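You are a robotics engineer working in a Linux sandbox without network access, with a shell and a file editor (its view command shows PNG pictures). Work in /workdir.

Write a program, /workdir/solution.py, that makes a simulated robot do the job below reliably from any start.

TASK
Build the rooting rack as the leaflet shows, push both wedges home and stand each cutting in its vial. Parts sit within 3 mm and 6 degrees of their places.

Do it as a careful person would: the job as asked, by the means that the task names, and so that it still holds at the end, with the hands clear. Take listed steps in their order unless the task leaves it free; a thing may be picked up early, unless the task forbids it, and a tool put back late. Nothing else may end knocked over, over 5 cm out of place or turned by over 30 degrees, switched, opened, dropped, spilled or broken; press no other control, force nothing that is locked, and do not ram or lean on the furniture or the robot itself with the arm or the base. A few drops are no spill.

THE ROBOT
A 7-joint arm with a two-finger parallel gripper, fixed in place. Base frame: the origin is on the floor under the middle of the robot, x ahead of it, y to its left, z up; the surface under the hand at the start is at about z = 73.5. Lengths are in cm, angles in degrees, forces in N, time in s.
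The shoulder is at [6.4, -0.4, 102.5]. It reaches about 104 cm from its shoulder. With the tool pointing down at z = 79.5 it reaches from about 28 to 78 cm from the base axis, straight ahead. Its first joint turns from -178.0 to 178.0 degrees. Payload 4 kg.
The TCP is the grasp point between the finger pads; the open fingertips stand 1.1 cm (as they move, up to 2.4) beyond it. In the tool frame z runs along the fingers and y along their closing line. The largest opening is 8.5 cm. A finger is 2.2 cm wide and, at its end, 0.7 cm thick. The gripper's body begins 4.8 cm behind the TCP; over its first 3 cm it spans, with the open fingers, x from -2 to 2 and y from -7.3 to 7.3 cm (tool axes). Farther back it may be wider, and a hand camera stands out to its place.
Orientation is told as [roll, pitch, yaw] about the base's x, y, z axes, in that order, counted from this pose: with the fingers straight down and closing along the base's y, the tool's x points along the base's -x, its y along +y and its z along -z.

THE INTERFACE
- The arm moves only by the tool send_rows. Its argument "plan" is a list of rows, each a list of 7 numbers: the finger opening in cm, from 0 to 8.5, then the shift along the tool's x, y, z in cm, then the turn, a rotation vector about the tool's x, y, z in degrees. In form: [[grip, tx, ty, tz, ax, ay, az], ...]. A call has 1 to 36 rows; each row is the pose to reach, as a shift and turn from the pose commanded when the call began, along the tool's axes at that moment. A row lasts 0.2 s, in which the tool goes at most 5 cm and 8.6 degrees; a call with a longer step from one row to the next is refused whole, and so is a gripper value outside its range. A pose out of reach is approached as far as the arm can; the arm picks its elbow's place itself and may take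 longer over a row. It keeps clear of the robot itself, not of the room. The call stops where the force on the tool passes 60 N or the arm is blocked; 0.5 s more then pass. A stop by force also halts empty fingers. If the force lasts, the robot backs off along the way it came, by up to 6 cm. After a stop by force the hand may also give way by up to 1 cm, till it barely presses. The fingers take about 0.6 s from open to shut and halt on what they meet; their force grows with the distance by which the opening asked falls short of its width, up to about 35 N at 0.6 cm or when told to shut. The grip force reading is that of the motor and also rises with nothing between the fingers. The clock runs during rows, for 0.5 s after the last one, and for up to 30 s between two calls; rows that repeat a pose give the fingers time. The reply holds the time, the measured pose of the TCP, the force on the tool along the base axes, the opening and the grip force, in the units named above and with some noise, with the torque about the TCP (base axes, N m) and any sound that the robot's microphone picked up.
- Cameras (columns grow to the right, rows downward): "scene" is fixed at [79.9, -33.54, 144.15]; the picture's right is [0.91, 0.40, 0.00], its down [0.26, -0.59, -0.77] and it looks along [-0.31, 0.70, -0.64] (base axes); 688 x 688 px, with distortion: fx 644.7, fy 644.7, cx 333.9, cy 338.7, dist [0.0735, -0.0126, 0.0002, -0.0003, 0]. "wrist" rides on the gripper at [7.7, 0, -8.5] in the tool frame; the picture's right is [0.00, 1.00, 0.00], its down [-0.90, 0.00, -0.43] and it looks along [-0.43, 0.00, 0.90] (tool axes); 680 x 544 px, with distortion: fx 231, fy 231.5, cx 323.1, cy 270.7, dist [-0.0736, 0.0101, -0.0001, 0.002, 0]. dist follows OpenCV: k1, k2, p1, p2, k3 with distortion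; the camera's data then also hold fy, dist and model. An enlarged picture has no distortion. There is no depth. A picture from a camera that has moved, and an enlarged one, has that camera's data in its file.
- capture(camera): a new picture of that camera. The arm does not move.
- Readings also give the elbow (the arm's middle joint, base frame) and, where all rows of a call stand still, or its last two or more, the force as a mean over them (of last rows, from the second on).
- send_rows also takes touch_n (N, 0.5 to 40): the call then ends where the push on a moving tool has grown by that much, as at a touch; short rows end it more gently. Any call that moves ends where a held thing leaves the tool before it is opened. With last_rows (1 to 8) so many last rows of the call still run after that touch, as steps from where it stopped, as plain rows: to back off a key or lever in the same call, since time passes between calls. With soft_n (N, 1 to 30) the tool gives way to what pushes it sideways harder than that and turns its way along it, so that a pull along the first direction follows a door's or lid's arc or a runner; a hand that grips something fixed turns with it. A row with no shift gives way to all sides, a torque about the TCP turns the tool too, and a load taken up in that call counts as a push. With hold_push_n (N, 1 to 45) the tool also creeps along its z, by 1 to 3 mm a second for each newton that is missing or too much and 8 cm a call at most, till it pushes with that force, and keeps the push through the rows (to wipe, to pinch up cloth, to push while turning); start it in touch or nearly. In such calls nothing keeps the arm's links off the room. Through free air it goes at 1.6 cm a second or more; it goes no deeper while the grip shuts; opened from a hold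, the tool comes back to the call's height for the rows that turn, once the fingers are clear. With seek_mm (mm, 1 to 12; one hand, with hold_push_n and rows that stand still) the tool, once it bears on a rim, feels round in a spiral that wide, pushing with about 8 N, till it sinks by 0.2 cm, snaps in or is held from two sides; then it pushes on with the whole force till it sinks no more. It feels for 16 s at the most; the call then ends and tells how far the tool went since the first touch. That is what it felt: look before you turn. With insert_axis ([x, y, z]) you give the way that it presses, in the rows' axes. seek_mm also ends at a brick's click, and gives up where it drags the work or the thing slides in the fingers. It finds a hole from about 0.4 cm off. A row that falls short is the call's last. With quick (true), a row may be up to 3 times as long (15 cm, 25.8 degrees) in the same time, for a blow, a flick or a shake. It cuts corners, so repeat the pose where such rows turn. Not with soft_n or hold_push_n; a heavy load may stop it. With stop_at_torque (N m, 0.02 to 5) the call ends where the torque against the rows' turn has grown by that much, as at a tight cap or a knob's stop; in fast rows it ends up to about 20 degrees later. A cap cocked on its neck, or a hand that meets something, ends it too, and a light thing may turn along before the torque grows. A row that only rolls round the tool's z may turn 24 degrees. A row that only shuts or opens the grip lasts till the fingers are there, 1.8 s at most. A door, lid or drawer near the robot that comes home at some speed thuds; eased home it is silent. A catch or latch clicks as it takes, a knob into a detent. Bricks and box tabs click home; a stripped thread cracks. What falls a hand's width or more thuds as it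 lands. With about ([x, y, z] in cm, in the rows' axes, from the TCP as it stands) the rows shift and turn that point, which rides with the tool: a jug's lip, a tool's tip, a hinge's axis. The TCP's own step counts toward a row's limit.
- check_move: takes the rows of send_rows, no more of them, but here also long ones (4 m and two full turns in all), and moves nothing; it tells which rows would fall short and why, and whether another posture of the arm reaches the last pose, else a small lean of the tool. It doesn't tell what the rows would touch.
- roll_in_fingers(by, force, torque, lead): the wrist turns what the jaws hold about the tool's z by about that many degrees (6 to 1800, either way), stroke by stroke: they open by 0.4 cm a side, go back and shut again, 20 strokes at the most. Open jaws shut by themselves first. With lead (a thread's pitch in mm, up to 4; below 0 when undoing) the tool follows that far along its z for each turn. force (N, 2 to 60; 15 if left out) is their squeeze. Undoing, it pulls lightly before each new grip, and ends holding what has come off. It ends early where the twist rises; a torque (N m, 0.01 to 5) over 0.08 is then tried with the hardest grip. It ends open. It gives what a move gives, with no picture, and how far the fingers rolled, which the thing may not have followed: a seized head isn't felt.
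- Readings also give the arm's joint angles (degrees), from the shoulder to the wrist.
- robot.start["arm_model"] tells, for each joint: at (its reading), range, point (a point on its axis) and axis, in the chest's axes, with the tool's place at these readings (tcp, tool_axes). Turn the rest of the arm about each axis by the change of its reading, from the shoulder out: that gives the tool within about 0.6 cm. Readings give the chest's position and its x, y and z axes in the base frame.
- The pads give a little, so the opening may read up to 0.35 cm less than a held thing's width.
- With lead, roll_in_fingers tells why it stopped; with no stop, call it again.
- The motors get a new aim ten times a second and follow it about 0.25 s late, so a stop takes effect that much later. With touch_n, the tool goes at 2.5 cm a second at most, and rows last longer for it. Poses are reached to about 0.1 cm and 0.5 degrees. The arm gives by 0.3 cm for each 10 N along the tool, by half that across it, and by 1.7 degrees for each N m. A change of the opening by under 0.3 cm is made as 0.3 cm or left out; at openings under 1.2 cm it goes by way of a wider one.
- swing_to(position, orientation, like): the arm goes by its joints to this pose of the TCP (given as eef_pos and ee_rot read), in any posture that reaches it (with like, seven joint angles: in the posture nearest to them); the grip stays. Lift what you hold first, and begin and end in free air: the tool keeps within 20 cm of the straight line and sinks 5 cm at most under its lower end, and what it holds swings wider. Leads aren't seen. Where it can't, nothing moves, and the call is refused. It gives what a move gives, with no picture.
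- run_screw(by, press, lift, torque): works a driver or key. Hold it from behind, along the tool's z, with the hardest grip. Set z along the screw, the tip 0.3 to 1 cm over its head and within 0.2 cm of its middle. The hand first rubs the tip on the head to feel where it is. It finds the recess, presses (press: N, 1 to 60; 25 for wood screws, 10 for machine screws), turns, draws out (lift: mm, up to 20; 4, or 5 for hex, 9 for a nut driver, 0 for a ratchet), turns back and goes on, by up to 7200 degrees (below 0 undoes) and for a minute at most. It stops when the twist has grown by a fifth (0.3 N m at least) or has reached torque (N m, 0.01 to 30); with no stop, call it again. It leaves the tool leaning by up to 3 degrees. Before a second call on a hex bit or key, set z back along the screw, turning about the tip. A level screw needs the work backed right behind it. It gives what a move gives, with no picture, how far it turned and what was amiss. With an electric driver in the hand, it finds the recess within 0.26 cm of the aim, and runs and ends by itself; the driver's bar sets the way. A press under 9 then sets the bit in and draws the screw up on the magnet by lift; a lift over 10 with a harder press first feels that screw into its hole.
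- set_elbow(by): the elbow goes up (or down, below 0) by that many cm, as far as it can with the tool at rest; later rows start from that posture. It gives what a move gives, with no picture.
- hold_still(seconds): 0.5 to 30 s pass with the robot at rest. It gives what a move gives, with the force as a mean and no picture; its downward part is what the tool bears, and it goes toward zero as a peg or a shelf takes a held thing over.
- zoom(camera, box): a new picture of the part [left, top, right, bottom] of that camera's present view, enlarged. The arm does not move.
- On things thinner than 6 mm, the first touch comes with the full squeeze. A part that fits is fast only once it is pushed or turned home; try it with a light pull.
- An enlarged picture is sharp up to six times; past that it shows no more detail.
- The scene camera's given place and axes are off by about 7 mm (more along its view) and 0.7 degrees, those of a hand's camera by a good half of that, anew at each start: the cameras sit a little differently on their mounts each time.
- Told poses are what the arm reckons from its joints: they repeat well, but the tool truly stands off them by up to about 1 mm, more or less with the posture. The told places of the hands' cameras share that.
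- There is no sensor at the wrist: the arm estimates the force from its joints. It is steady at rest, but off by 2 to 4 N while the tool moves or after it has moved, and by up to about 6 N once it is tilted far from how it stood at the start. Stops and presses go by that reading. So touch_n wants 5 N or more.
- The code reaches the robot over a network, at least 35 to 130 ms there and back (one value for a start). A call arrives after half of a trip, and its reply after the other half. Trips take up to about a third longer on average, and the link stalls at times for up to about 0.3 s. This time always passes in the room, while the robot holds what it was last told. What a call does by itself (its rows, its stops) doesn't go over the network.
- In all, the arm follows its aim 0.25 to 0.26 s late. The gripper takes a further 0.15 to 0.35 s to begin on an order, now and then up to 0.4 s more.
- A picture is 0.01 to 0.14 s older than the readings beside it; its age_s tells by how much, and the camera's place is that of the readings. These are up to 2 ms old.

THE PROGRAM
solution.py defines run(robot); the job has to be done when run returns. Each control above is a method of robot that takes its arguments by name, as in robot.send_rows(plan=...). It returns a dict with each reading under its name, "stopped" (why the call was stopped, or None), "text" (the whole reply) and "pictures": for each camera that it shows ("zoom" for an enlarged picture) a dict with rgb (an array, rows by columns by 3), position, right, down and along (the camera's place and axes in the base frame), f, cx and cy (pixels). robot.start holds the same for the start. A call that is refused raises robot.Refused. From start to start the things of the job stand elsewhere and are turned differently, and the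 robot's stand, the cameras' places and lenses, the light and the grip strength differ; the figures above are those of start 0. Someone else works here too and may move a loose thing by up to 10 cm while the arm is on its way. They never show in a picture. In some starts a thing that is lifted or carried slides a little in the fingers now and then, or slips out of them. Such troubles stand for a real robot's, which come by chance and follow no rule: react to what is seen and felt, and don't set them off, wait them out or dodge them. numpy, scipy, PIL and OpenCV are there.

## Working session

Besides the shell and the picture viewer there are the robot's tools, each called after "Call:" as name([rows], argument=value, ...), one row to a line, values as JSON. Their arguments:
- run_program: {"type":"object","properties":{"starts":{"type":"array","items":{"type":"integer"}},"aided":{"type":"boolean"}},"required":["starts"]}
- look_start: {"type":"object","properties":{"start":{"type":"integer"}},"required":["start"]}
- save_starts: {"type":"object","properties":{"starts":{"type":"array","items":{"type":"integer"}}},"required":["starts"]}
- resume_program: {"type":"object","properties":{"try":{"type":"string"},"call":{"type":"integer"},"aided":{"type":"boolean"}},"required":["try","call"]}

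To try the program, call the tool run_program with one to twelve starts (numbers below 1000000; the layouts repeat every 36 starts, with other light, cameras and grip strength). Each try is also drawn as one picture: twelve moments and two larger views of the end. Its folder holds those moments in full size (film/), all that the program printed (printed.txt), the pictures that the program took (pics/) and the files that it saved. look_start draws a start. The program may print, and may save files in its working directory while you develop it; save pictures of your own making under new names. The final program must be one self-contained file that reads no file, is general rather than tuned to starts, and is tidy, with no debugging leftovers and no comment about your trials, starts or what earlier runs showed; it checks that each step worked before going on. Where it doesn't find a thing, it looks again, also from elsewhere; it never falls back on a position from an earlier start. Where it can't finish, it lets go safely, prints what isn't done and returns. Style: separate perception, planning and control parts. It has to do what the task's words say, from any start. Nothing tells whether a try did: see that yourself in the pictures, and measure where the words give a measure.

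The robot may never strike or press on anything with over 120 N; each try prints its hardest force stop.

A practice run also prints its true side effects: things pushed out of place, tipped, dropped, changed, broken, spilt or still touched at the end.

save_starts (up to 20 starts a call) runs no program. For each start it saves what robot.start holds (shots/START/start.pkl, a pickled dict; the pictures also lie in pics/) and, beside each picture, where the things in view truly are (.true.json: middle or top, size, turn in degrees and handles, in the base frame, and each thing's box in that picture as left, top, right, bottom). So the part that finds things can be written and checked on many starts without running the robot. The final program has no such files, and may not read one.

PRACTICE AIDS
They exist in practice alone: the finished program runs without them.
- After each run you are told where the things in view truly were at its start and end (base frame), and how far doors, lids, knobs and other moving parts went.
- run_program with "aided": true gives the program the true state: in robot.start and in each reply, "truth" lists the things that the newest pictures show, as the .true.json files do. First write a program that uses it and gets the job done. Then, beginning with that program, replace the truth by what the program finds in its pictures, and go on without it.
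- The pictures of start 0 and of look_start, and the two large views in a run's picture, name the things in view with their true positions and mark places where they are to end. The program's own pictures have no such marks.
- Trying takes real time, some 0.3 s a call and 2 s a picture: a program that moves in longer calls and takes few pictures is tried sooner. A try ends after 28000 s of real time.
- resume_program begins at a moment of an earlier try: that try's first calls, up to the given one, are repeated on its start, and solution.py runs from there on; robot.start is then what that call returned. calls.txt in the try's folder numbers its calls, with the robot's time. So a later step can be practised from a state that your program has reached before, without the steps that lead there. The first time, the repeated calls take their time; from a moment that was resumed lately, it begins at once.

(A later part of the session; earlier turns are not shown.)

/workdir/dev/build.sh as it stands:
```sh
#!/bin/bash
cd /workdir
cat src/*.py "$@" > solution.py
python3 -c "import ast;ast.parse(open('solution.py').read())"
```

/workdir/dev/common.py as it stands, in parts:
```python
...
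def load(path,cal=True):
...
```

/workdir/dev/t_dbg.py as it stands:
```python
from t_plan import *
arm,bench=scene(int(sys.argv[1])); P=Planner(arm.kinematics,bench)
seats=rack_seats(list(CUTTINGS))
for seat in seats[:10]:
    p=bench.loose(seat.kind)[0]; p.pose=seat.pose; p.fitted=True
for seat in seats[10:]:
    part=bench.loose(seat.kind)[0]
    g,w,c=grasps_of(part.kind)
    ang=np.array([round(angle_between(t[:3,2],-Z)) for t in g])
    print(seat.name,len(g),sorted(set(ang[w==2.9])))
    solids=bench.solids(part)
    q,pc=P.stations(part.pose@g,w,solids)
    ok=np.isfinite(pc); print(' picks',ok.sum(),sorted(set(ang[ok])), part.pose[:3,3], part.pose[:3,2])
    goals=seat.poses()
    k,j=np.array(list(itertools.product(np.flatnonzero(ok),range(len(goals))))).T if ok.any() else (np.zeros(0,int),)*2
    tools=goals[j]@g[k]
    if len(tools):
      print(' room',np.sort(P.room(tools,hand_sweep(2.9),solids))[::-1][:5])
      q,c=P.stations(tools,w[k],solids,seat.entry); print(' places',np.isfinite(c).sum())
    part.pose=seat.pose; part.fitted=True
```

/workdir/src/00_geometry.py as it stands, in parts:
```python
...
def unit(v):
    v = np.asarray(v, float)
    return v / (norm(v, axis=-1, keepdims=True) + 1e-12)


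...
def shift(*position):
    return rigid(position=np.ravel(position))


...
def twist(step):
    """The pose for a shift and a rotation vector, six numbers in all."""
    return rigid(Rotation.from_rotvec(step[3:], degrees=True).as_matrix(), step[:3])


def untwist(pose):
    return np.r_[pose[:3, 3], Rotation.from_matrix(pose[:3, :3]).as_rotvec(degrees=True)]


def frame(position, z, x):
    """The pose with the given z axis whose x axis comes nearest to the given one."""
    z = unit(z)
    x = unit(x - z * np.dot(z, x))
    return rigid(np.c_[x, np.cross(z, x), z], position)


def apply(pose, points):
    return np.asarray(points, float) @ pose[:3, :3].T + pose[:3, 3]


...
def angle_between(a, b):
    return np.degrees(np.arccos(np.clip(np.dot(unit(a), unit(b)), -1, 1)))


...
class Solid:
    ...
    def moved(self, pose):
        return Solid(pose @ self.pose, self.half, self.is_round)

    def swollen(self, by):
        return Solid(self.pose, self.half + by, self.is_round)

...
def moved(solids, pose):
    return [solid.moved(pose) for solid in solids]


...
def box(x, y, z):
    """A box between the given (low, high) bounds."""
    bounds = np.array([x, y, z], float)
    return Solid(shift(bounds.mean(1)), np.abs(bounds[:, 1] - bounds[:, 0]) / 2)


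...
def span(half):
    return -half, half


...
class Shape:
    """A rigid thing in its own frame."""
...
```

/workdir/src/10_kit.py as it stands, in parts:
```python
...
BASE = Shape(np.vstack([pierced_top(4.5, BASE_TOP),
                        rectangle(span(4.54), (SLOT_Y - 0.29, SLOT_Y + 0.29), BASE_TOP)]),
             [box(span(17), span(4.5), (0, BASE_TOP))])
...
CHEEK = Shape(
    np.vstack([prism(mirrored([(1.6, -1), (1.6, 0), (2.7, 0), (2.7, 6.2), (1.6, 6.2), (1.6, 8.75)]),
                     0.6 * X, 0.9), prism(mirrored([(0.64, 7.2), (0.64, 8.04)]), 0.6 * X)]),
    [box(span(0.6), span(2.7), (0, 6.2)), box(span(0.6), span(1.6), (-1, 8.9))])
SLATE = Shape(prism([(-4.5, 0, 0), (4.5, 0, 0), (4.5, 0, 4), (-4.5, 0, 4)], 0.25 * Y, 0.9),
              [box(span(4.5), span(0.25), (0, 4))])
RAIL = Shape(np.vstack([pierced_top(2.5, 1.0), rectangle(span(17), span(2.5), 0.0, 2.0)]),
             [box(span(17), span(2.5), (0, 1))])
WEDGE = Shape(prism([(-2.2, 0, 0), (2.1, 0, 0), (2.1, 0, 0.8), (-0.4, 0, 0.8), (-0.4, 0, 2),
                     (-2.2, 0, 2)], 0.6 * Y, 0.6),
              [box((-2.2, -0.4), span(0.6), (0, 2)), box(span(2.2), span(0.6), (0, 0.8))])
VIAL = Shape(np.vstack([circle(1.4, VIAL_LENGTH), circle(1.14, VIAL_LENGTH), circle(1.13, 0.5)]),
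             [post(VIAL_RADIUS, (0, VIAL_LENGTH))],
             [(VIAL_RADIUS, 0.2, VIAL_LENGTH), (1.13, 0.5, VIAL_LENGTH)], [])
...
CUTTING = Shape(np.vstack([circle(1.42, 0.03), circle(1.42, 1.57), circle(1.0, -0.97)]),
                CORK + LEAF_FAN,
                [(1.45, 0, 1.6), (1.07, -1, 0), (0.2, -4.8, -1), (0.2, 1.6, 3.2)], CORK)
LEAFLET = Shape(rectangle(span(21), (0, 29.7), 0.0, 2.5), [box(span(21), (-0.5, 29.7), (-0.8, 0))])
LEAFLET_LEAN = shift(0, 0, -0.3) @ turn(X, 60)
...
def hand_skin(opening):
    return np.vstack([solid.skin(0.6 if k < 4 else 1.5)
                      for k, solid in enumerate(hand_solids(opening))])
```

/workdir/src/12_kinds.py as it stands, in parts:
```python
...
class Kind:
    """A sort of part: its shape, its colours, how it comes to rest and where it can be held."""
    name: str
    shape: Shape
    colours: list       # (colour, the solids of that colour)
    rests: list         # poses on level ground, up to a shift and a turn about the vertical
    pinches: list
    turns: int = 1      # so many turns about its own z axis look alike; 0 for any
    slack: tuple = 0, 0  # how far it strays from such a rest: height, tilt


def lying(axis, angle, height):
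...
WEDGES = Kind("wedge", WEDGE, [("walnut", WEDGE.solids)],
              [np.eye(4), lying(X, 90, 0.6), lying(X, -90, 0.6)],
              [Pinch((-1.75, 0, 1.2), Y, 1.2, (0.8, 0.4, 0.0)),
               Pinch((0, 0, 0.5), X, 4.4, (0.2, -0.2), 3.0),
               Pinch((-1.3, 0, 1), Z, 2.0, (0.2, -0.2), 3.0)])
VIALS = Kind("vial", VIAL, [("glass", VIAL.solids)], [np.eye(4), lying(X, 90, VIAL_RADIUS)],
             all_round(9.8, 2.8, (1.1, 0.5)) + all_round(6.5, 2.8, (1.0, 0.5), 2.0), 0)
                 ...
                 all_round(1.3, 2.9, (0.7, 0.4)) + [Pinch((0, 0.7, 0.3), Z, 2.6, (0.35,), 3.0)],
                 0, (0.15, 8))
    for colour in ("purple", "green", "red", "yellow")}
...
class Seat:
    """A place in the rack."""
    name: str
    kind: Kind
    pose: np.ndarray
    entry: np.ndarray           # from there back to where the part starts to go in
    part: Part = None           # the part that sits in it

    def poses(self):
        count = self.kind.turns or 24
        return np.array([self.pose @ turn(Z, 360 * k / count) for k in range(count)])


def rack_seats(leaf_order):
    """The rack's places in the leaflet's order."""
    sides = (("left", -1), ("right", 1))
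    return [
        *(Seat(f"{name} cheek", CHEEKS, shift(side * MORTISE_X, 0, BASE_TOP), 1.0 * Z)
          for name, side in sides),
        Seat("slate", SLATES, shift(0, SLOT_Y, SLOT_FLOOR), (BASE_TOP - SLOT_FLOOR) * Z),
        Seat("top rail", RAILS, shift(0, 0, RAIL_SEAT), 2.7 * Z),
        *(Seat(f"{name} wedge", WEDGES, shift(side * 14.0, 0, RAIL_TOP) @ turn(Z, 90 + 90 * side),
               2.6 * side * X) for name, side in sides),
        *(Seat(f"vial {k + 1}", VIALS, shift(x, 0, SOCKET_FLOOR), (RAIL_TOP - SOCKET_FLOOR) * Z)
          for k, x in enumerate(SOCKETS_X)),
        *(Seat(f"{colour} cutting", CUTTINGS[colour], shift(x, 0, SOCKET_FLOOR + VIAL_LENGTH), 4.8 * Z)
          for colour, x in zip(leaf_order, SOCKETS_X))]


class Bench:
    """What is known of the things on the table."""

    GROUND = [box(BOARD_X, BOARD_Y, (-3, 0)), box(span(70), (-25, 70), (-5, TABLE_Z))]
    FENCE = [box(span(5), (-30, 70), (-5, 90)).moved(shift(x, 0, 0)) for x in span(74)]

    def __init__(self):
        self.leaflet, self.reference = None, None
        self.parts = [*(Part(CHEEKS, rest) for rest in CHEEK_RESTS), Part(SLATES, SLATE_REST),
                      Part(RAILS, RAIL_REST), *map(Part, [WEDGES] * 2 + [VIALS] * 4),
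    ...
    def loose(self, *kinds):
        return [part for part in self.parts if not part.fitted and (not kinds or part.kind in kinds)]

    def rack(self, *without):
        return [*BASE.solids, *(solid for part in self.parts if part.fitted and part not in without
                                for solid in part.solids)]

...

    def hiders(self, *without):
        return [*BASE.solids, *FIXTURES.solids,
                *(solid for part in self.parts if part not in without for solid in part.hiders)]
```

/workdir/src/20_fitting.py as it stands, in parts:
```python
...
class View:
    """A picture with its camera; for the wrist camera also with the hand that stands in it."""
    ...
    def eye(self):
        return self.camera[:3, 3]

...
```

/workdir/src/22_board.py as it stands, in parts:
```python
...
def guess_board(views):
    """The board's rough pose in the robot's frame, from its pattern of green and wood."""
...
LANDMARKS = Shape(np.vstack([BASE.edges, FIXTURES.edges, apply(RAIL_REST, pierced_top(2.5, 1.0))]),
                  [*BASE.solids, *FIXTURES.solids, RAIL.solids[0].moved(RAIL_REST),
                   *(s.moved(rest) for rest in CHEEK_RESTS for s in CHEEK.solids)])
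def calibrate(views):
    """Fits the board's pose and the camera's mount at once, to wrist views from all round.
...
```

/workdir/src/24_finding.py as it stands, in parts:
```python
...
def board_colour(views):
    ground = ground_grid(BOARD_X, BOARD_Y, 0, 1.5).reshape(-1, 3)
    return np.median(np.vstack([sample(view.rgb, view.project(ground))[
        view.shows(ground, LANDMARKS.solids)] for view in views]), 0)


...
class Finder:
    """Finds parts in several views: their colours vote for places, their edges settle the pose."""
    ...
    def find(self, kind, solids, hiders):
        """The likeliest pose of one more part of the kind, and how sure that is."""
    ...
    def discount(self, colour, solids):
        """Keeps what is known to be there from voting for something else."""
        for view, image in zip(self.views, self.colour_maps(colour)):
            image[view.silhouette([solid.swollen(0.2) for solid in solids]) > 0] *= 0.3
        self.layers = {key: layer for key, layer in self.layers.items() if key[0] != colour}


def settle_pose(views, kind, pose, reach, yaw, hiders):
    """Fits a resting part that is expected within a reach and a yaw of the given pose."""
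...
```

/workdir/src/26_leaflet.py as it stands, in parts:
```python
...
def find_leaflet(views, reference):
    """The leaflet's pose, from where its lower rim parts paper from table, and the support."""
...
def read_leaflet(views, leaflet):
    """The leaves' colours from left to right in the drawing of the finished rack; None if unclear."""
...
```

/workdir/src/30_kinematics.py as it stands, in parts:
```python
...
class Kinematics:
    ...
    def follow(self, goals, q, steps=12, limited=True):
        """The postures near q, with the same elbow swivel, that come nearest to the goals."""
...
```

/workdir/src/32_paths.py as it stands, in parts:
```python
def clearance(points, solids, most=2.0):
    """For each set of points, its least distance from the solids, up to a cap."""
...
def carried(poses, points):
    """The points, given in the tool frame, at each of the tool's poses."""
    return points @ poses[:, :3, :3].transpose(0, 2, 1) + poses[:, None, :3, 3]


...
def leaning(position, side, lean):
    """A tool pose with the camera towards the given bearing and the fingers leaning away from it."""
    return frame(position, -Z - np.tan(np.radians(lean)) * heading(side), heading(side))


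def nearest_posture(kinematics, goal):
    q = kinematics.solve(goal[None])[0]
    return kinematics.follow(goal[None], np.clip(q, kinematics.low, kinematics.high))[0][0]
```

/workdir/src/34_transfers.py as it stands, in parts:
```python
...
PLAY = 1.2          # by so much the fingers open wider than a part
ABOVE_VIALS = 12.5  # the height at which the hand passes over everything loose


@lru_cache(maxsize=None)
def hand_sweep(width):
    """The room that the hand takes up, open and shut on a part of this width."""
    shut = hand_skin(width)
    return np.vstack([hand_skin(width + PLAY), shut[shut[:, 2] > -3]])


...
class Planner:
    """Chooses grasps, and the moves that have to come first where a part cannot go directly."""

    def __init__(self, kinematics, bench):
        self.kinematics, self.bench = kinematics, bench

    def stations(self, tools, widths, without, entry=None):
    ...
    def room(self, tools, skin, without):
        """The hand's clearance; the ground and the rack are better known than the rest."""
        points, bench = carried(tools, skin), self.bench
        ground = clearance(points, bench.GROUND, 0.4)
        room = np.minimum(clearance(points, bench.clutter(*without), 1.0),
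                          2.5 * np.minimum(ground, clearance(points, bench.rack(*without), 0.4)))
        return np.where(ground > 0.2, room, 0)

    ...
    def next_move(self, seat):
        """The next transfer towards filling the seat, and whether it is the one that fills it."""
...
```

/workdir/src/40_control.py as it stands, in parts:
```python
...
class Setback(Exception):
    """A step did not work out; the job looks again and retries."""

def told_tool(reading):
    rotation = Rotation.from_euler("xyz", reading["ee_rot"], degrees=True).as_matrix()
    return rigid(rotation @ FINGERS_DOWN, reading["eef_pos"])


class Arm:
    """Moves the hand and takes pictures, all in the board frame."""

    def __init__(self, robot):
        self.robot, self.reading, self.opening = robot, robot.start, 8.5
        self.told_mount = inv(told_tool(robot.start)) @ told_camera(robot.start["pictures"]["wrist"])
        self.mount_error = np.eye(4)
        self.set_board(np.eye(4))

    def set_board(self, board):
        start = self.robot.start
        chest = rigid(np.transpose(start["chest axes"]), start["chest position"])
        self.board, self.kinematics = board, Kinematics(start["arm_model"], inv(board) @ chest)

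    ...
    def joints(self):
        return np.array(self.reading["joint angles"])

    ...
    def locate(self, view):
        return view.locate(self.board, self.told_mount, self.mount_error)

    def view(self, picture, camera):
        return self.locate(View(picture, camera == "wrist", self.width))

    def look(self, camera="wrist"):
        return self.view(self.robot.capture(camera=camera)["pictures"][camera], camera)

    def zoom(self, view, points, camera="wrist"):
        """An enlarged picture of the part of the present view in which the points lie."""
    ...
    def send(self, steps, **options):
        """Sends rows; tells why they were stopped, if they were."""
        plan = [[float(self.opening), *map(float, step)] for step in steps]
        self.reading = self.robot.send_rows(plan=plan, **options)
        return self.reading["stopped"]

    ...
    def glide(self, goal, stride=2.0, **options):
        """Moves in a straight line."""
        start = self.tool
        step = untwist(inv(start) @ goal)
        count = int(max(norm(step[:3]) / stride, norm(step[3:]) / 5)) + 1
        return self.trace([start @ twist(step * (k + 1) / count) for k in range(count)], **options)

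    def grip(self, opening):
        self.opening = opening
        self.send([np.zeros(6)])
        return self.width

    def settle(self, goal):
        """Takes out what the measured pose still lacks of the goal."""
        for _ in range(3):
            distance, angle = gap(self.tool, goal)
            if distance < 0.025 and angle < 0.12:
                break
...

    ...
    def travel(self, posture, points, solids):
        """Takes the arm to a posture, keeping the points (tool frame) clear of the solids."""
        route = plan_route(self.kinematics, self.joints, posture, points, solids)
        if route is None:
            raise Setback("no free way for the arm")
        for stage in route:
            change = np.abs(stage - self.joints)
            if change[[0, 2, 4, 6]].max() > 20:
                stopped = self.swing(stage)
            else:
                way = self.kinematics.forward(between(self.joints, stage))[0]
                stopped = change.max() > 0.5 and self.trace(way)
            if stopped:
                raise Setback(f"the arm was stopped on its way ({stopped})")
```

```bash
cd /workdir; df -h . | tail -1; du -sh runs; cat > src/50_scout.py <<'E'
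# ==================================================================================================
# Perception with the arm's help: keeping track of the bench
# ==================================================================================================

# Where the hand stands, to which side of it the camera is, and how far the fingers lean.
SURVEY = [((20, -11, 22), 180, 12), ((-8, -11, 23), 180, 20), ((-39, -9, 22), 180, 5),
          ((-30, -8, 22), 90, -10), ((0, -5, 22), 90, -62), ((0, -8, 22), 90, -10),
          ((31, -8, 20), 90, -10), ((38, -9, 20), 0, 5), ((8, -11, 23), 0, 20), ((-22, -9, 22), 0, 12)]
UNSEEN_LEAFLET = box(span(50), (0, 40), (-1, 0)).moved(shift(0, 10, 0) @ LEAFLET_LEAN)


class Scout:
    """Takes pictures and brings the bench up to date with them."""

    def __init__(self, arm, bench):
        self.arm, self.bench = arm, bench

    def tour(self, stops, solids):
        """Wrist views from the given stops, raised where something tall stands."""
        arm, views = self.arm, []
        arm.grip(8.5)
        skin = hand_skin(arm.opening)
        for stop in stops if arm.joints[6] > 0 else stops[::-1]:
            tools = np.array([shift(rise * Z) @ leaning(*stop) for rise in range(0, 20, 2)])
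            tool = tools[np.argmax(clearance(carried(tools, skin), solids, 3.0))]
            try:
                arm.travel(nearest_posture(arm.kinematics, tool), skin, solids)
            except NoWay:
                continue
            views.append(arm.look())
        return views

    def get_bearings(self):
        """Locates the board and calibrates the wrist camera; gives the views that did it."""
        arm = self.arm
        views = [arm.view(picture, camera) for camera, picture in arm.robot.start["pictures"].items()]
        for _ in range(3):
            arm.set_board(np.eye(4))
            arm.set_board(guess_board([arm.locate(view) for view in views]))
            tour = self.tour(SURVEY, [BLANKET.swollen(2.0), UNSEEN_LEAFLET])
            board, _ = fit_pose(tour, LANDMARKS, np.eye(4), (1.2, 1.2, 0.4, 0, 0, 1.2))
            arm.set_board(arm.board @ board)
            board, mount, support = calibrate([arm.locate(view) for view in tour])
            if support > 0.6:
                arm.set_board(arm.board @ board)
                arm.mount_error = mount
                return [arm.locate(view) for view in tour]
            views += [*tour, arm.look("scene")]
        raise GiveUp("the work board was not found")

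    def survey(self):
        """Finds board, leaflet and parts; gives the order of the cuttings on the leaflet."""
        bench, views = self.bench, self.get_bearings()
        bench.reference = board_colour(views)
        bench.leaflet, _ = find_leaflet(views, bench.reference)
        self.find_lost(views)
        for distance in (0, 4, -4):
            order = read_leaflet(views, bench.leaflet)
            if order:
                return order
            x, y, _ = bench.leaflet[:3, 3]
            views += self.tour([((x + distance, y - 12, 17), 90, -55)], bench.obstacles())
        raise GiveUp("the leaflet could not be read")

    def find_lost(self, views):
        """Looks in the views for every part whose whereabouts are unknown."""
        bench = self.bench
        finder = Finder(views, bench.reference, bench.hiders())
        finder.discount("glass", moved(LEAFLET.solids, bench.leaflet))
        for part in bench.parts:
            finder.discount(part.kind.colours[0][0], part.solids)
        behind_leaflet = box(span(22), (-1, 40), (-2, 30)).moved(
            frame(bench.leaflet[:3, 3], Z, bench.leaflet[:3, 0]))
        for part in bench.lost():
            solids = [behind_leaflet, *OFF_TABLE, *bench.hiders(),
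                      *(solid for other in bench.parts for solid in other.solids)]
            pose, sure = finder.find(part.kind, solids, bench.hiders())
            if sure > 0.25:
                part.pose = pose
                finder.discount(part.kind.colours[0][0], part.solids)

    def search(self):
        """Looks over the whole table again for what is lost."""
        self.find_lost(self.tour([stop for stop in SURVEY if stop[2] > -45], self.bench.obstacles()))

    def sight(self, points):
        """A wide view from where the hand is, and an enlarged one of the points."""
        wide = self.arm.look()
        return [wide, self.arm.zoom(wide, points)]

    def confirm(self, part):
        """Takes a close look at a loose part and corrects its pose."""
        views, hiders = self.sight(part.points), self.bench.hiders(part)
        pose, support = settle_pose(views, part.kind, part.pose, 0.35, 5, hiders)
        if support < 0.33:
            part.pose = None
            raise Setback(f"the {part.kind.name} is not where it was")
        part.pose = pose

    def in_hand(self, views, part, held):
        """The pose of a gripped part in the tool frame, expected near `held`."""
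        tool = self.arm.tool
        pose, support = fit_pose(views, part.kind.shape, tool @ held, (0.15, 0.03, 0.15, 0.3, 1.5, 0.3),
                                 self.bench.hiders(part), tool)
        return inv(tool) @ pose

    def drift(self, views, part, seat):
        """How the rack appears displaced from here; the arm's told pose is a little off."""
        fitted = [other for other in self.bench.parts if other.fitted and other is not part]
        rack = Shape(np.vstack([BASE.edges, *(apply(other.pose, other.kind.shape.edges)
                                              for other in fitted)]), BASE.solids)
        return fit_pose(views, rack, np.eye(4), (0.1, 0.1, 0.1, 0, 0, 0.1), self.bench.hiders(),
                        seat.pose)[0]


E
cat > src/60_job.py <<'E'
# ==================================================================================================
# Control: picking, placing and fitting
# ==================================================================================================

TOUCH = 8.0     # N; a push that counts as a touch


class Hand:
    """Carries out transfers, checking each step by sight and touch."""

    def __init__(self, arm, bench, scout, planner):
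        self.arm, self.bench, self.scout, self.planner = arm, bench, scout, planner
        self.part, self.held = None, None   # what is in the fingers, and its pose in the tool frame

    def points(self):
        """The hand and what it holds, in the tool frame."""
        skin = hand_skin(round(self.arm.width, 1))
        return np.vstack([skin, apply(self.held, self.part.kind.shape.skin)]) if self.part else skin

    def over(self, tool):
        """The same pose, raised till hand and load are clear of everything loose."""
        return shift(max(0, ABOVE_VIALS - apply(tool, self.points())[:, 2].min()) * Z) @ tool

    def rise(self, least=0.0):
        self.arm.glide(self.over(shift(least * Z) @ self.arm.tool), 3.0)

    def go_over(self, tool, posture):
        arm = self.arm
        posture = arm.kinematics.follow(self.over(tool)[None], posture[None])[0][0]
        arm.travel(posture, self.points(), self.bench.obstacles(self.part))

    def lower(self, tool):
        """Goes straight to a pose near things; nothing should be met on the way."""
        if self.arm.glide(tool, touch_n=TOUCH):
            raise Setback("the hand met something")

    def pick(self, move):
        arm, part = self.arm, move.part
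        arm.grip(move.width + PLAY)
        self.go_over(shift(3.5 * Z) @ part.pose @ move.grasp, move.pick)
        while True:
            self.scout.confirm(part)
            tool = part.pose @ move.grasp
            if self.planner.room(tool[None], hand_sweep(move.width), [part])[0] < 0.1:
                raise Setback(f"no room for the fingers at the {part.kind.name}")
            if arm.tool[2, 3] < tool[2, 3] + 5:
                break
            self.lower(shift(2.5 * Z) @ tool)
        self.lower(tool)
        arm.settle(tool)
        if abs(arm.grip(max(0, move.width - part.kind.squeeze)) - move.width + 0.1) > 0.35:
            arm.grip(move.width + PLAY)
            raise Setback(f"the {part.kind.name} was not gripped")
        self.part, self.held = part, inv(move.grasp)
        arm.glide(shift(1.5 * Z) @ arm.tool, 0.5)
        self.rise()

    def let_go(self, move):
        arm = self.arm
        self.part.pose, self.part = arm.tool @ self.held, None
        arm.grip(move.width + PLAY)
        arm.glide(arm.tool @ shift(0, 0, -3), 1.0)

    def set_down(self, move):
        arm = self.arm
        self.go_over(move.goal @ inv(self.held), move.place)
        self.held = self.scout.in_hand([arm.look()], self.part, self.held)
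        tool = move.goal @ inv(self.held)
        self.lower(shift(0.8 * Z) @ tool)
        arm.glide(shift(-0.05 * Z) @ tool, 0.2, touch_n=6)
        self.let_go(move)
        move.part.pose = move.goal
        self.rise()

    def aim(self, move, seat):
        """The tool's pose that puts the held part into its seat."""
        part = self.part
        part.pose = self.arm.tool @ self.held
        views = self.scout.sight(np.vstack([part.points, part.points - 2.5 * unit(seat.entry)]))
        self.held = self.scout.in_hand(views, part, self.held)
        return self.scout.drift(views, part, seat) @ move.goal @ inv(self.held)

    def fit(self, move, seat):
        arm, out = self.arm, unit(seat.entry)
        ready = shift(seat.entry + 0.8 * out + 0.2 * Z)
        self.go_over(ready @ move.goal @ inv(self.held), move.place)
        self.lower(ready @ move.goal @ inv(self.held))
        for _ in range(3):
            tool = self.aim(move, seat)
            arm.settle(shift(seat.entry + 0.4 * out) @ tool)
            arm.glide(shift(-0.1 * out) @ tool, 0.25, touch_n=TOUCH)
            if (arm.tool - tool)[:3, 3] @ out < 0.2 + seat.push:
                break
            arm.glide(ready @ tool, 1.0)
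        else:
            raise Setback(f"the {seat.name} would not go in")
        self.let_go(move)
        move.part.pose, move.part.fitted, seat.part = move.goal, True, move.part
        self.scout.sight(move.part.points)
        self.rise()


# ==================================================================================================
# The job
# ==================================================================================================

class Job:
    def __init__(self, robot):
        self.arm, self.bench, self.seats = Arm(robot), Bench(), []
        self.scout = Scout(self.arm, self.bench)
        self.planner = Planner(self.arm, self.bench)
        self.hand = Hand(self.arm, self.bench, self.scout, self.planner)

    def step(self, seat):
        """Makes one transfer towards filling the seat."""
        if all(part.pose is None for part in self.bench.loose(seat.kind)):
            self.scout.search()
        move, final = self.planner.next_move(seat)
        if move is None:
            raise GiveUp(f"no way to reach the {seat.name}")
        self.hand.pick(move)
        if final:
            self.hand.fit(move, seat)
        else:
            self.hand.set_down(move)

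    def fill(self, seat):
        for _ in range(8):
            try:
                self.step(seat)
            except Setback as setback:
                print(f"{seat.name}: {setback}")
                if self.hand.part:
                    raise GiveUp("stuck")
                self.hand.rise()
            if seat.part:
                return
        raise GiveUp(f"the {seat.name} could not be fitted")

    def run(self):
        self.seats = rack_seats(self.scout.survey())
        for seat in self.seats:
            self.fill(seat)


def run(robot):
    Job(robot).run()
E
python3 - <<'E'
p='src/12_kinds.py'; s=open(p).read()
s=s.replace("""    slack: tuple = 0, 0  # how far it strays from such a rest: height, tilt
""","""    slack: tuple = 0, 0  # how far it strays from such a rest: height, tilt
    squeeze: float = 1.0  # by how much the opening asked falls short of its width
""")
s=s.replace("0, (0.15, 8))","0, (0.15, 8), 0.4)")
s=s.replace("""    part: Part = None           # the part that sits in it
""","""    push: float = 0.0           # the last stretch, which may take a firm push
    part: Part = None           # the part that sits in it
""")
s=s.replace("2.6 * side * X) for name","2.6 * side * X, 1.2) for name")
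s=s.replace("""class Bench:
""","""ABOVE_VIALS = 12.5  # the height at which the hand passes over everything loose
BLANKET = box(span(58), (-32, 32), (-5, ABOVE_VIALS - 2.8))
OFF_TABLE = [box(span(70), (-60, -26.2), span(30)), box((52, 70), span(60), span(30)),
             box((-70, -52), span(60), span(30))]


class Bench:
""")
s=s.replace("""    def rack(self""","""    def lost(self):
        \"\"\"The parts to look for, the plainest to see first.\"\"\"
        return sorted((part for part in self.parts if part.pose is None),
                      key=lambda part: (part.kind is VIALS, part.kind is WEDGES))

    def rack(self""")
s=s.replace("""    def hiders(self, *without):""","""    def obstacles(self, *without):
        \"\"\"What a travelling hand avoids; loose things may have been moved to anywhere.\"\"\"
        return [BLANKET, *self.solids(*without)]

    def hiders(self, *without):""")
open(p,'w').write(s)
p='src/34_transfers.py'; s=open(p).read()
s=s.replace("ABOVE_VIALS = 12.5  # the height at which the hand passes over everything loose\n","")
s=s.replace("""    def __init__(self, kinematics, bench):
        self.kinematics, self.bench = kinematics, bench
""","""    def __init__(self, arm, bench):
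        self.arm, self.bench = arm, bench

    @property
    def kinematics(self):
        return self.arm.kinematics
""")
open(p,'w').write(s)
p='src/40_control.py'; s=open(p).read()
s=s.replace('''def told_tool(''','''class NoWay(Setback):
    """No free route for the arm was found."""


class GiveUp(Exception):
    """The job cannot be finished."""


def told_tool(''')
s=s.replace('raise Setback("no free way for the arm")','raise NoWay("no free way for the arm")')
open(p,'w').write(s)
E
sed -i 's/Planner(arm.kinematics,bench)/Planner(arm,bench)/' dev/t_plan.py dev/t_dbg.py
cat > dev/log.py <<'E'


# ---- development logging (not part of the final program) ----
import pickle, time, traceback, sys, copy
np.set_printoptions(suppress=True, linewidth=200, precision=2)
_LOG = open('log.txt', 'w'); _T0 = time.time(); _S = dict(n=0, job=None, truth=None); _FITS = []
def log(*a):
    print(f"#{_S['n']}", *a, file=_LOG, flush=True)
class _Spy:
    def __init__(self, robot): self._r = robot; self.start = robot.start; self.Refused = robot.Refused
    def __getattr__(self, name):
        f = getattr(self._r, name)
        def call(**k):
            try: r = f(**k)
            except self.Refused as e:
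                log('REFUSED', name, str(e)[:150]); raise
            _S['n'] += 1
            for p in r.get('pictures', {}).values(): p['call'] = _S['n']
            if 'truth' in r and r.get('pictures'): _S['truth'] = r['truth']
            if 'eef_pos' in r:
                arm = _S['job'].arm; T = inv(arm.board) @ told_tool(r)
                snd = [l for l in r['text'].split('\n') if 'sound' in l or 'heard' in l]
                log(f"  {name[:5]} n{len(k.get('plan', []))}", {a: b for a, b in k.items() if a not in ('plan', 'position', 'orientation', 'like')} or '', f"t{r['t']:.0f}", T[:3, 3], 'F', np.round(arm.board[:3, :3].T @ r['force'], 1), 'g', r['grip_width'], r['grasp_force'], (r['stopped'] or '')[:70], *snd)
            return r
        return call
_vi = View.__init__
def _view_init(self, picture, *a):
    _vi(self, picture, *a); self.call = picture.get('call', 0)
View.__init__ = _view_init
def _light(v):
    w = copy.copy(v); w.rgb = None; w.behind_hand = None; return w.__dict__
_fp = fit_pose
_NAMES = {id(globals()[n]): n for n in 'BASE CHEEK SLATE RAIL WEDGE VIAL CUTTING LEAFLET LANDMARKS'.split()}
def fit_pose(views, shape, pose, spread, hiders=(), axes=None, **k):
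    out, s = _fp(views, shape, pose, spread, hiders, axes, **k)
    chain = [sys._getframe(i).f_code.co_name for i in (1, 2, 3)]
    if 'find' not in chain:
        A = pose if axes is None else axes
        who = next(c for c in chain if c not in ('settle_pose', '<listcomp>', '<genexpr>'))
        log(' fit', who, _NAMES.get(id(shape), 'rack'), [v.call for v in views][:4], untwist(inv(A) @ out @ inv(pose) @ A), f's{s:.2f}', 'at', out[:3, 3])
        _FITS.append(dict(who=who, shape=_NAMES.get(id(shape)) or shape.edges, views=[_light(v) for v in views], pose=pose, spread=spread, hiders=[(h.pose, h.half, h.is_round) for h in hiders], axes=axes, out=out, s=s, k=k))
    return out, s
_ff = Finder.find
def _find(self, kind, *a):
    p, s = _ff(self, kind, *a); log(' found', kind.name, None if p is None else (p[:3, 3], p[:3, 2]), round(s, 2)); return p, s
Finder.find = _find
_nm = Planner.next_move
def _next(self, seat):
    m, f = _nm(self, seat); tl = lambda T: round(angle_between(T[:3, 2], -Z))
    log('PLAN', seat.name, m and (m.part.kind.name, m.part.pose[:3, 3], '>', m.goal[:3, 3], f, m.width, tl(m.part.pose @ m.grasp), tl(m.goal @ m.grasp), round(m.cost, 1)))
    return m, f
Planner.next_move = _next
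_st = Job.step
def _step(self, seat):
    b = self.bench
    pickle.dump(dict(n=_S['n'], start={k: v for k, v in self.arm.robot.start.items() if k != 'pictures'}, board=self.arm.board, told_mount=self.arm.told_mount, mount=self.arm.mount_error, opening=self.arm.opening,
                     leaflet=b.leaflet, reference=b.reference, parts=[(p.pose, p.fitted) for p in b.parts], order=[s.name.split()[0] for s in self.seats[-4:]],
                     seats=[b.parts.index(s.part) if s.part else None for s in self.seats]), open(f"state{_S['n']}.pkl", 'wb'))
    log('STEP', seat.name, 'real', round(time.time() - _T0))
    return _st(self, seat)
Job.step = _step
def restore(robot, path):
    d = pickle.load(open(path, 'rb')); now = robot.start
    pic = dict(right=X, down=Y, along=Z, position=0 * X)
    robot.start = {**d['start'], 'pictures': {'wrist': pic}}
    job = _S['job'] = Job(robot); arm, b = job.arm, job.bench
    arm.reading, arm.told_mount, arm.mount_error, arm.opening = now, d['told_mount'], d['mount'], d['opening']; arm.set_board(d['board'])
    b.leaflet, b.reference = d['leaflet'], d['reference']
    for p, (pose, fitted) in zip(b.parts, d['parts']): p.pose, p.fitted = pose, fitted
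    job.seats = rack_seats(d['order'])
    for s, k in zip(job.seats, d['seats']): s.part = None if k is None else b.parts[k]
    _S['n'] = d['n']
    return job
def main(robot):
    job = _S['job'] = Job(robot); job.run()
_print = print
def print(*a, **k):
    _print(*a, **k)
    if 'file' not in k: log('PRINT', *a)
def run(robot):
    try: main(_Spy(robot))
    except Exception: print(traceback.format_exc()[-900:])
    pickle.dump(_FITS, open('fits.pkl', 'wb'))
    print('calls', _S['n'], 'real', round(time.time() - _T0), 't', _S['job'].arm.reading['t'])
E
dev/build.sh dev/log.py
```

```text
/dev/vda        252G  2.0G   80G   3% /
540M	runs
```

Call:
run_program(starts=[19])

```text
start 19: the program ran to its end; ended at 134 s after 95 calls; force stops 0; side effects: rack cheek1 is still touched; picture: runs/011_start19/film.png
truly, at the start (base frame, cm): side cheek middle [60.6, -37.9, 79.6], turned -135.0 degrees; locking wedge middle [61.2, -33.8, 75.4], turned -68.0 degrees; side cheek middle [28.7, -69.8, 79.6], turned -135.0 degrees; locking wedge middle [32.9, -48.2, 75.4], turned 32.0 degrees; top rail middle [31.2, -40.4, 76.1], turned -135.0 degrees; rooting vial middle [47.3, -18.3, 79.9], turned 71.0 degrees; tradescantia cutting middle [21.0, -79.4, 75.8], turned 166.0 degrees; rooting vial middle [49.1, -28.6, 79.9], turned -73.0 degrees; pothos cutting middle [43.2, -41.6, 75.8], turned 139.0 degrees; rooting vial middle [66.0, -16.3, 79.9], turned 20.0 degrees; coleus cutting middle [11.3, -67.8, 75.8], turned -43.0 degrees; rooting vial middle [55.9, -52.2, 79.9], turned 132.0 degrees; philodendron cutting middle [5.7, -63.7, 75.8], turned 155.0 degrees; slate sign middle [69.0, -30.9, 76.8], turned -135.0 degrees; work board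 middle [38.5, -47.7, 76.6], turned -135.0 degrees; rooting rack base middle [43.6, -52.8, 75.4], turned -135.0 degrees
truly, at the end (base frame, cm): side cheek middle [53.5, -43.2, 80.2], turned -135.0 degrees; locking wedge middle [61.2, -33.8, 75.4], turned -68.0 degrees; side cheek middle [33.9, -62.6, 82.7], turned -135.0 degrees; locking wedge middle [32.9, -48.2, 75.4], turned 32.0 degrees; top rail middle [31.2, -40.4, 76.1], turned -135.0 degrees; rooting vial middle [47.3, -18.3, 79.9], turned 71.0 degrees; tradescantia cutting middle [21.0, -79.4, 75.8], turned 166.0 degrees; rooting vial middle [49.1, -28.7, 79.9], turned -73.0 degrees; pothos cutting middle [43.2, -41.6, 75.8], turned 139.0 degrees; rooting vial middle [66.0, -16.3, 79.9], turned 20.0 degrees; coleus cutting middle [11.3, -67.8, 75.8], turned -49.0 degrees; rooting vial middle [55.8, -52.2, 79.9], turned 132.0 degrees; philodendron cutting middle [5.7, -63.7, 75.8], turned 155.0 degrees; slate sign middle [69.0, -30.9, 76.8], turned -135.0 degrees; rooting rack base middle [43.6, -52.9, 75.4], turned -135.0 degrees; work board middle [38.5, -47.7, 76.6], turned -135.0 degrees
right cheek: the right cheek would not go in
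):
  File "solution.py", line 1602, in fill
    self.step(seat)
    ~~~~~~~~~^^^^^^
  File "solution.py", line 1679, in _step
    return _st(self, seat)
  File "solution.py", line 1595, in step
    self.hand.fit(move, seat)
    ~~~~~~~~~~~~~^^^^^^^^^^^^
  File "solution.py", line 1568, in fit
    raise Setback(f"the {seat.name} would not go in")
<run_path>.Setback: the right cheek would not go in

During handling of the above exception, another exception occurred:

Traceback (most recent call last):
  File "solution.py", line 1700, in run
    try: main(_Spy(robot))
         ~~~~^^^^^^^^^^^^^
  File "solution.py", line 1694, in main
    job = _S['job'] = Job(robot); job.run()
                                  ~~~~~~~^^
  File "solution.py", line 1615, in run
    self.fill(seat)
    ~~~~~~~~~^^^^^^
  File "solution.py", line 1606, in fill
    raise GiveUp("stuck")
<run_path>.GiveUp: stuck

calls 95 real 131 t 133.9
```

```bash
cd /workdir; ls runs/011_start19; cut -c1-190 runs/011_start19/log.txt | tail -n +28
```

```text
calls.txt
film
film.png
fits.pkl
log.txt
pics
printed.txt
solution.py
state22.pkl
state56.pkl
#24   swing n0  t67 [-22.5    1.49  14.98] F [-0.6  0.8 -0.1] g 2.44 0.0 
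#26  fit confirm CHEEK [25, 26] [-0.02 -0.03  0.    0.    0.   -0.1 ] s0.78 at [-22.52   1.47   1.2 ]
#27   send_ n2 {'touch_n': 8.0} t69 [-22.45   1.44  11.41] F [0.8 1.  1.2] g 2.44 0.1 
#29  fit confirm CHEEK [28, 29] [-0.02 -0.06  0.    0.    0.    0.01] s0.78 at [-22.54   1.4    1.2 ]
#30   send_ n2 {'touch_n': 8.0} t71 [-22.62   1.44   9.06] F [0.7 0.3 0.9] g 2.44 0.1 
#31   send_ n1  t72 [-22.48   1.37   9.05] F [ 0.5  0.5 -0.6] g 2.44 0.1 
#32   send_ n1  t72 [-22.61   1.47   9.11] F [1.1 0.1 1.2] g 2.44 0.0 
#33   send_ n1  t73 [-22.5    1.34   8.99] F [-0.7  1.   0.4] g 2.44 0.1 
#34   send_ n1  t75 [-22.51   1.33   8.98] F [-1.   1.   0.6] g 1.2 19.5 
#35   send_ n4  t76 [-22.58   1.34  10.52] F [0.3 0.1 0.8] g 1.2 19.0 
#36   send_ n4  t78 [-22.48   1.36  21.32] F [-0.1  1.6  0.6] g 1.2 19.6 
#37   send_ n4  t79 [-13.83   0.    21.19] F [-0.4  0.2 -0.8] g 1.2 19.1 
#38   send_ n5 {'touch_n': 8.0} t83 [-13.78   0.06  11.98] F [-0.6  1.4 -0.1] g 1.2 19.4 
#40  fit in_hand CHEEK [39, 40] [ 0.02  0.03  0.02 -0.    0.21  0.11] s0.76 at [-13.76   0.12   4.12]
#40  fit drift rack [39, 40] [-0.03 -0.01  0.03  0.    0.   -0.04] s0.92 at [-0.03 -0.02  0.03]
#41   send_ n1  t84 [-13.86  -0.08  11.31] F [-0.2  0.9  0.4] g 1.2 18.8 
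#42   send_ n1  t85 [-13.91  -0.03  11.29] F [0.4 0.4 1. ] g 1.2 19.3 
#43   send_ n1  t86 [-13.9   -0.05  11.22] F [-0.2  1.2  0.7] g 1.2 19.4 
#44   send_ n6 {'touch_n': 8.0} t88 [-13.82  -0.05  10.63] F [-1.2  1.5  0.3] g 1.2 18.9 stopped in row 6: the force on the tool changed by as much as was aske
#45   send_ n2  t89 [-13.88   0.04  11.91] F [-0.5  1.1  0. ] g 1.2 19.8 
#47  fit in_hand CHEEK [46, 47] [ 0.01 -0.   -0.01  0.02 -0.77 -0.05] s0.82 at [-13.9   -0.04   4.06]
#47  fit drift rack [46, 47] [-0.04 -0.02 -0.03  0.    0.   -0.02] s0.92 at [-0.04 -0.03 -0.03]
#48   send_ n1  t90 [-13.8   -0.07  11.25] F [-1.1  1.8 -0.3] g 1.2 19.6 
#49   send_ n1  t90 [-13.93  -0.03  11.2 ] F [-0.6  1.1  0.3] g 1.2 18.9 
#50   send_ n1  t91 [-13.82  -0.09  11.19] F [-0.8  0.9 -0.4] g 1.2 18.5 
#51   send_ n6 {'touch_n': 8.0} t93 [-13.9   -0.03   9.7 ] F [0.8 1.  0.2] g 1.2 18.8 
#52   send_ n1  t94 [-13.9   -0.03   9.71] F [0.9 1.1 0.5] g 2.44 0.1 
#53   send_ n4  t95 [-13.85  -0.04  12.7 ] F [ 0.1  1.3 -0.8] g 2.44 0.1 
#56   send_ n1  t96 [-13.88  -0.03  14.94] F [1.7 1.4 0.2] g 2.44 0.0 
#56 STEP right cheek real 89
#56 PLAN right cheek ('cheek', array([22.5,  1.5,  1.2]), '>', array([13.8,  0. ,  2. ]), True, np.float64(1.2), 10, 10, np.float64(0.3))
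#57   send_ n1  t97 [-13.88  -0.03  14.92] F [1.7 1.4 0. ] g 2.44 0.0 
#58   send_ n1  t98 [-13.85  -0.02  16.04] F [1.1 1.8 0.2] g 2.44 0.0 
#59   swing n0  t100 [22.51  1.21 16.  ] F [1.  3.4 0.6] g 2.44 0.0 
#60   send_ n1  t101 [22.49  1.37 15.1 ] F [-0.1  1.3  1.6] g 2.44 0.0 
#62  fit confirm CHEEK [61, 62] [-0.05 -0.05  0.    0.    0.   -0.04] s0.78 at [22.45  1.45  1.2 ]
#63   send_ n2 {'touch_n': 8.0} t103 [22.41  1.21 11.49] F [-0.1  1.9 -0.5] g 2.44 0.0 
#65  fit confirm CHEEK [64, 65] [ 0.07  0.02  0.    0.    0.   -0.12] s0.74 at [22.52  1.47  1.2 ]
#66   send_ n2 {'touch_n': 8.0} t105 [22.6   1.23  8.93] F [0.9 0.5 1.5] g 2.44 0.1 
#67   send_ n1  t106 [22.5   1.28  9.1 ] F [0.8 1.6 0.3] g 2.44 0.0 
#68   send_ n1  t106 [22.51  1.28  9.  ] F [0.1 1.7 0.7] g 2.44 0.0 
#69   send_ n1  t107 [22.52  1.28  8.98] F [1.3 1.  1.5] g 2.44 0.0 
#70   send_ n1  t108 [22.51  1.28  8.98] F [0.8 1.2 1. ] g 1.2 19.2 
#71   send_ n3  t110 [22.5   1.23 10.57] F [ 1.4  3.  -0.4] g 1.2 18.9 
#72   send_ n4  t111 [22.45  1.23 21.17] F [-0.6  1.7 -1. ] g 1.2 18.0 
#73   send_ n10  t114 [13.84 -0.14 21.39] F [0.8 2.1 0.1] g 1.2 18.8 
#74   send_ n5 {'touch_n': 8.0} t118 [13.73 -0.22 11.81] F [2.3 1.3 1.7] g 1.2 18.6 
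#76  fit in_hand CHEEK [75, 76] [-0.1   0.04  0.12  0.   -0.27  0.2 ] s0.81 at [13.78 -0.11  3.86]
#76  fit drift rack [75, 76] [-0.03  0.01  0.03  0.    0.   -0.16] s0.92 at [-0.03  0.05  0.03]
#77   send_ n1  t119 [13.82 -0.13 11.41] F [0.4 2.9 1.2] g 1.2 18.5 
#78   send_ n1  t120 [13.7 -0.1 11.4] F [0.4 2.8 0.7] g 1.2 18.6 
#79   send_ n1  t120 [13.74 -0.13 11.35] F [ 0.1  3.2 -0.1] g 1.2 19.2 
#80   send_ n6 {'touch_n': 8.0} t122 [13.73 -0.18 10.6 ] F [ 1.1  1.3 -0.9] g 1.2 18.8 stopped in row 6: the force on the tool changed by as much as was aske
#81   send_ n2  t123 [13.74 -0.08 12.01] F [ 0.1  1.3 -1.5] g 1.2 18.7 
#83  fit in_hand CHEEK [82, 83] [-0.01 -0.02  0.02  0.07  0.14 -0.06] s0.80 at [13.77  0.05  4.04]
#83  fit drift rack [82, 83] [-0.03  0.01  0.01  0.    0.   -0.17] s0.92 at [-0.03  0.05  0.01]
#84   send_ n1  t124 [13.65 -0.13 11.37] F [-0.9  0.6  0.3] g 1.2 18.3 
#85   send_ n1  t125 [13.79 -0.15 11.37] F [-0.5  2.1  0.5] g 1.2 18.2 
#86   send_ n1  t126 [13.78 -0.13 11.4 ] F [-0.4  2.   0.6] g 1.2 18.8 
#87   send_ n7 {'touch_n': 8.0} t128 [13.74 -0.05 10.68] F [1.3 2.  0.7] g 1.2 18.2 stopped in row 7: the force on the tool changed by as much as was aske
#88   send_ n2  t129 [13.78 -0.09 11.99] F [ 0.1  1.9 -0.7] g 1.2 18.4 
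#90  fit in_hand CHEEK [89, 90] [ 0.   -0.    0.01 -0.04 -0.25 -0.01] s0.81 at [13.81  0.01  4.01]
#90  fit drift rack [89, 90] [-0.05  0.04  0.02  0.    0.   -0.16] s0.91 at [-0.05  0.08  0.02]
#91   send_ n1  t130 [13.75 -0.12 11.47] F [-0.6  2.1 -0.2] g 1.2 18.9 
#92   send_ n1  t130 [13.7  -0.13 11.3 ] F [-0.8  1.6 -0.3] g 1.2 18.8 
#93   send_ n1  t131 [13.71 -0.12 11.45] F [-0.5  1.3 -0.2] g 1.2 18.4 
#94   send_ n7 {'touch_n': 8.0} t133 [13.75 -0.09 10.61] F [-0.4  0.6  0.7] g 1.2 18.2 stopped in row 7: the force on the tool changed by as much as was aske
#95   send_ n2  t134 [13.69 -0.13 12.11] F [ 0.7  1.3 -0.4] g 1.2 19.1 
#95 PRINT right cheek: the right cheek would not go in
#95 PRINT ):
  File "solution.py", line 1602, in fill
    self.step(seat)
    ~~~~~~~~~^^^^^^
  File "solution.py", line 1679, in _step
    return _st(self, seat)
  File "solution.py", line 1595, in step
    self.hand.fit(move, seat)
    ~~~~~~~~~~~~~^^^^^^^^^^^^
  File "solution.py", line 1568, in fit
    raise Setback(f"the {seat.name} would not go in")
<run_path>.Setback: the right cheek would not go in

During handling of the above exception, another exception occurred:

Traceback (most recent call last):
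  File "solution.py", line 1700, in run
    try: main(_Spy(robot))
         ~~~~^^^^^^^^^^^^^
  File "solution.py", line 1694, in main
    job = _S['job'] = Job(robot); job.run()
                                  ~~~~~~~^^
  File "solution.py", line 1615, in run
    self.fill(seat)
    ~~~~~~~~~^^^^^^
  File "solution.py", line 1606, in fill
    raise GiveUp("stuck")
<run_path>.GiveUp: stuck

#95 PRINT calls 95 real 131 t 133.9
```

```bash
cd /workdir; tail -5 runs/011_start19/calls.txt; cat > exp/e7.py <<'E'
def main(robot):
    job=restore(robot,'/workdir/runs/011_start19/state56.pkl'); arm=job.arm; arm.opening=0.2
    T0=arm.tool; C=np.eye(4)
    def mv(steps,**k):
        nonlocal C
        arm.send(steps,**k); C=C@twist(np.array(steps[-1],float))
        e=untwist(inv(T0@C)@arm.tool); print(np.array(steps[-1][:3]),len(steps),'err',e*(10,10,10,1,1,1))
    Z6=[0]*6
    mv([Z6]);mv([Z6]*5)
    for k in range(3):
        mv([[0,0,-1,0,0,0]]); mv([[0,0,1,0,0,0]])
    for k in range(2):
        mv([[0,0,-1,0,0,0]]*5); mv([[0,0,1,0,0,0]]*5)
    for k in range(4): mv([[0.05,0,0,0,0,0]])
    for k in range(4): mv([[-0.05,0,0,0,0,0]])
    for k in range(4): mv([[0,0.02,0,0,0,0]])
    for k in range(4): mv([[0,-0.02,0,0,0,0]])
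    mv([Z6]*5)
    for k in range(4): mv([[0,0,0.2,0,0,0]])
E
dev/build.sh dev/log.py exp/e7.py
```

```text
91 129.5 s send_rows
92 130.2 s send_rows
93 131.0 s send_rows
94 133.0 s send_rows
95 133.9 s send_rows
```

Call:
resume_program(try="011_start19", call=95)

```text
start 19: the program ran to its end; ended at 163 s after 33 calls; force stops 0; side effects: rack cheek1 is still touched; picture: runs/012_start19/film.png
truly, at the start (base frame, cm): side cheek middle [60.6, -37.9, 79.6], turned -135.0 degrees; locking wedge middle [61.2, -33.8, 75.4], turned -68.0 degrees; side cheek middle [28.7, -69.8, 79.6], turned -135.0 degrees; locking wedge middle [32.9, -48.2, 75.4], turned 32.0 degrees; top rail middle [31.2, -40.4, 76.1], turned -135.0 degrees; rooting vial middle [47.3, -18.3, 79.9], turned 71.0 degrees; tradescantia cutting middle [21.0, -79.4, 75.8], turned 166.0 degrees; rooting vial middle [49.1, -28.6, 79.9], turned -73.0 degrees; pothos cutting middle [43.2, -41.6, 75.8], turned 139.0 degrees; rooting vial middle [66.0, -16.3, 79.9], turned 20.0 degrees; coleus cutting middle [11.3, -67.8, 75.8], turned -43.0 degrees; rooting vial middle [55.9, -52.2, 79.9], turned 132.0 degrees; philodendron cutting middle [5.7, -63.7, 75.8], turned 155.0 degrees; slate sign middle [69.0, -30.9, 76.8], turned -135.0 degrees; work board middle [38.5, -47.7, 76.6], turned -135.0 degrees; rooting rack base middle [43.6, -52.8, 75.4], turned -135.0 degrees
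truly, at the end (base frame, cm): side cheek middle [53.5, -43.2, 80.2], turned -135.0 degrees; locking wedge middle [61.2, -33.8, 75.4], turned -68.0 degrees; side cheek middle [34.0, -62.7, 81.8], turned -135.0 degrees; locking wedge middle [32.9, -48.2, 75.4], turned 32.0 degrees; top rail middle [31.2, -40.4, 76.1], turned -135.0 degrees; rooting vial middle [47.3, -18.3, 79.9], turned 71.0 degrees; tradescantia cutting middle [21.0, -79.4, 75.8], turned 166.0 degrees; rooting vial middle [49.1, -28.7, 79.9], turned -73.0 degrees; pothos cutting middle [43.2, -41.6, 75.8], turned 139.0 degrees; rooting vial middle [66.0, -16.3, 79.9], turned 20.0 degrees; coleus cutting middle [11.3, -67.8, 75.8], turned -49.0 degrees; rooting vial middle [55.8, -52.2, 79.9], turned 132.0 degrees; philodendron cutting middle [5.7, -63.7, 75.8], turned 155.0 degrees; slate sign middle [69.0, -30.9, 76.8], turned -135.0 degrees; rooting rack base middle [43.6, -52.9, 75.4], turned -135.0 degrees; work board middle [38.5, -47.7, 76.6], turned -135.0 degrees
[0 0 0] 1 err [-0.18  0.07  0.58 -0.    0.   -0.  ]
[0 0 0] 5 err [-0.09  0.14  0.49 -0.    0.   -0.  ]
[ 0  0 -1] 1 err [-0.32  0.48  1.49 -0.   -0.1   0.  ]
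[0 0 1] 1 err [-0.24  0.07  0.87 -0.    0.   -0.  ]
[ 0  0 -1] 1 err [-0.06  0.48  1.64 -0.   -0.1   0.  ]
[0 0 1] 1 err [ 0.37 -0.14  1.09 -0.    0.   -0.  ]
[ 0  0 -1] 1 err [-0.31  0.34  0.68 -0.    0.   -0.  ]
[0 0 1] 1 err [-0.05 -0.21 -0.11 -0.    0.   -0.  ]
[ 0  0 -1] 5 err [-0.3   0.13  0.98 -0.    0.   -0.  ]
[0 0 1] 5 err [-0.18  0.07  0.58 -0.    0.   -0.  ]
[ 0  0 -1] 5 err [-0.42 -0.02  0.86 -0.    0.   -0.  ]
[0 0 1] 5 err [-0.01 -0.07  0.41 -0.    0.   -0.  ]
[0.05 0.   0.  ] 1 err [-0.52 -0.07  0.5  -0.    0.   -0.  ]
[0.05 0.   0.  ] 1 err [-0.18  0.28  0.97 -0.   -0.1   0.  ]
[0.05 0.   0.  ] 1 err [-0.55  0.21  0.69 -0.    0.   -0.  ]
[0.05 0.   0.  ] 1 err [ 0.09 -0.14  1.11 -0.   -0.1   0.  ]
[-0.05  0.    0.  ] 1 err [ 0.65  0.    0.82 -0.    0.   -0.  ]
[-0.05  0.    0.  ] 1 err [ 0.19 -0.14  0.53 -0.    0.   -0.  ]
[-0.05  0.    0.  ] 1 err [ 0.38  0.28  0.68 -0.    0.   -0.  ]
[-0.05  0.    0.  ] 1 err [-0.13 -0.14  0.69 -0.    0.   -0.  ]
[0.   0.02 0.  ] 1 err [-0.22 -0.41  0.77 -0.    0.   -0.  ]
[0.   0.02 0.  ] 1 err [-0.22 -0.61  0.77 -0.    0.   -0.  ]
[0.   0.02 0.  ] 1 err [-0.79  0.32  0.76 -0.    0.   -0.  ]
[0.   0.02 0.  ] 1 err [-0.78 -0.02  0.67 -0.    0.   -0.  ]
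[ 0.   -0.02  0.  ] 1 err [-0.78  0.18  0.67 -0.    0.   -0.  ]
[ 0.   -0.02  0.  ] 1 err [-0.78  0.38  0.67 -0.    0.   -0.  ]
[ 0.   -0.02  0.  ] 1 err [ 0.05 -0.34  0.52 -0.    0.   -0.  ]
[ 0.   -0.02  0.  ] 1 err [-0.06 -0.07  0.7  -0.    0.   -0.  ]
[0 0 0] 5 err [ 0.03  0.    0.62 -0.    0.   -0.  ]
[0.  0.  0.2] 1 err [-0.61 -0.06  1.55 -0.    0.   -0.  ]
[0.  0.  0.2] 1 err [-0.05  0.43  0.78 -0.   -0.1   0.  ]
[0.  0.  0.2] 1 err [-0.55  0.37  1.02 -0.    0.   -0.  ]
[0.  0.  0.2] 1 err [-0.33  0.3   1.3  -0.   -0.1   0.  ]
calls 89 real 112 t 163.4
```

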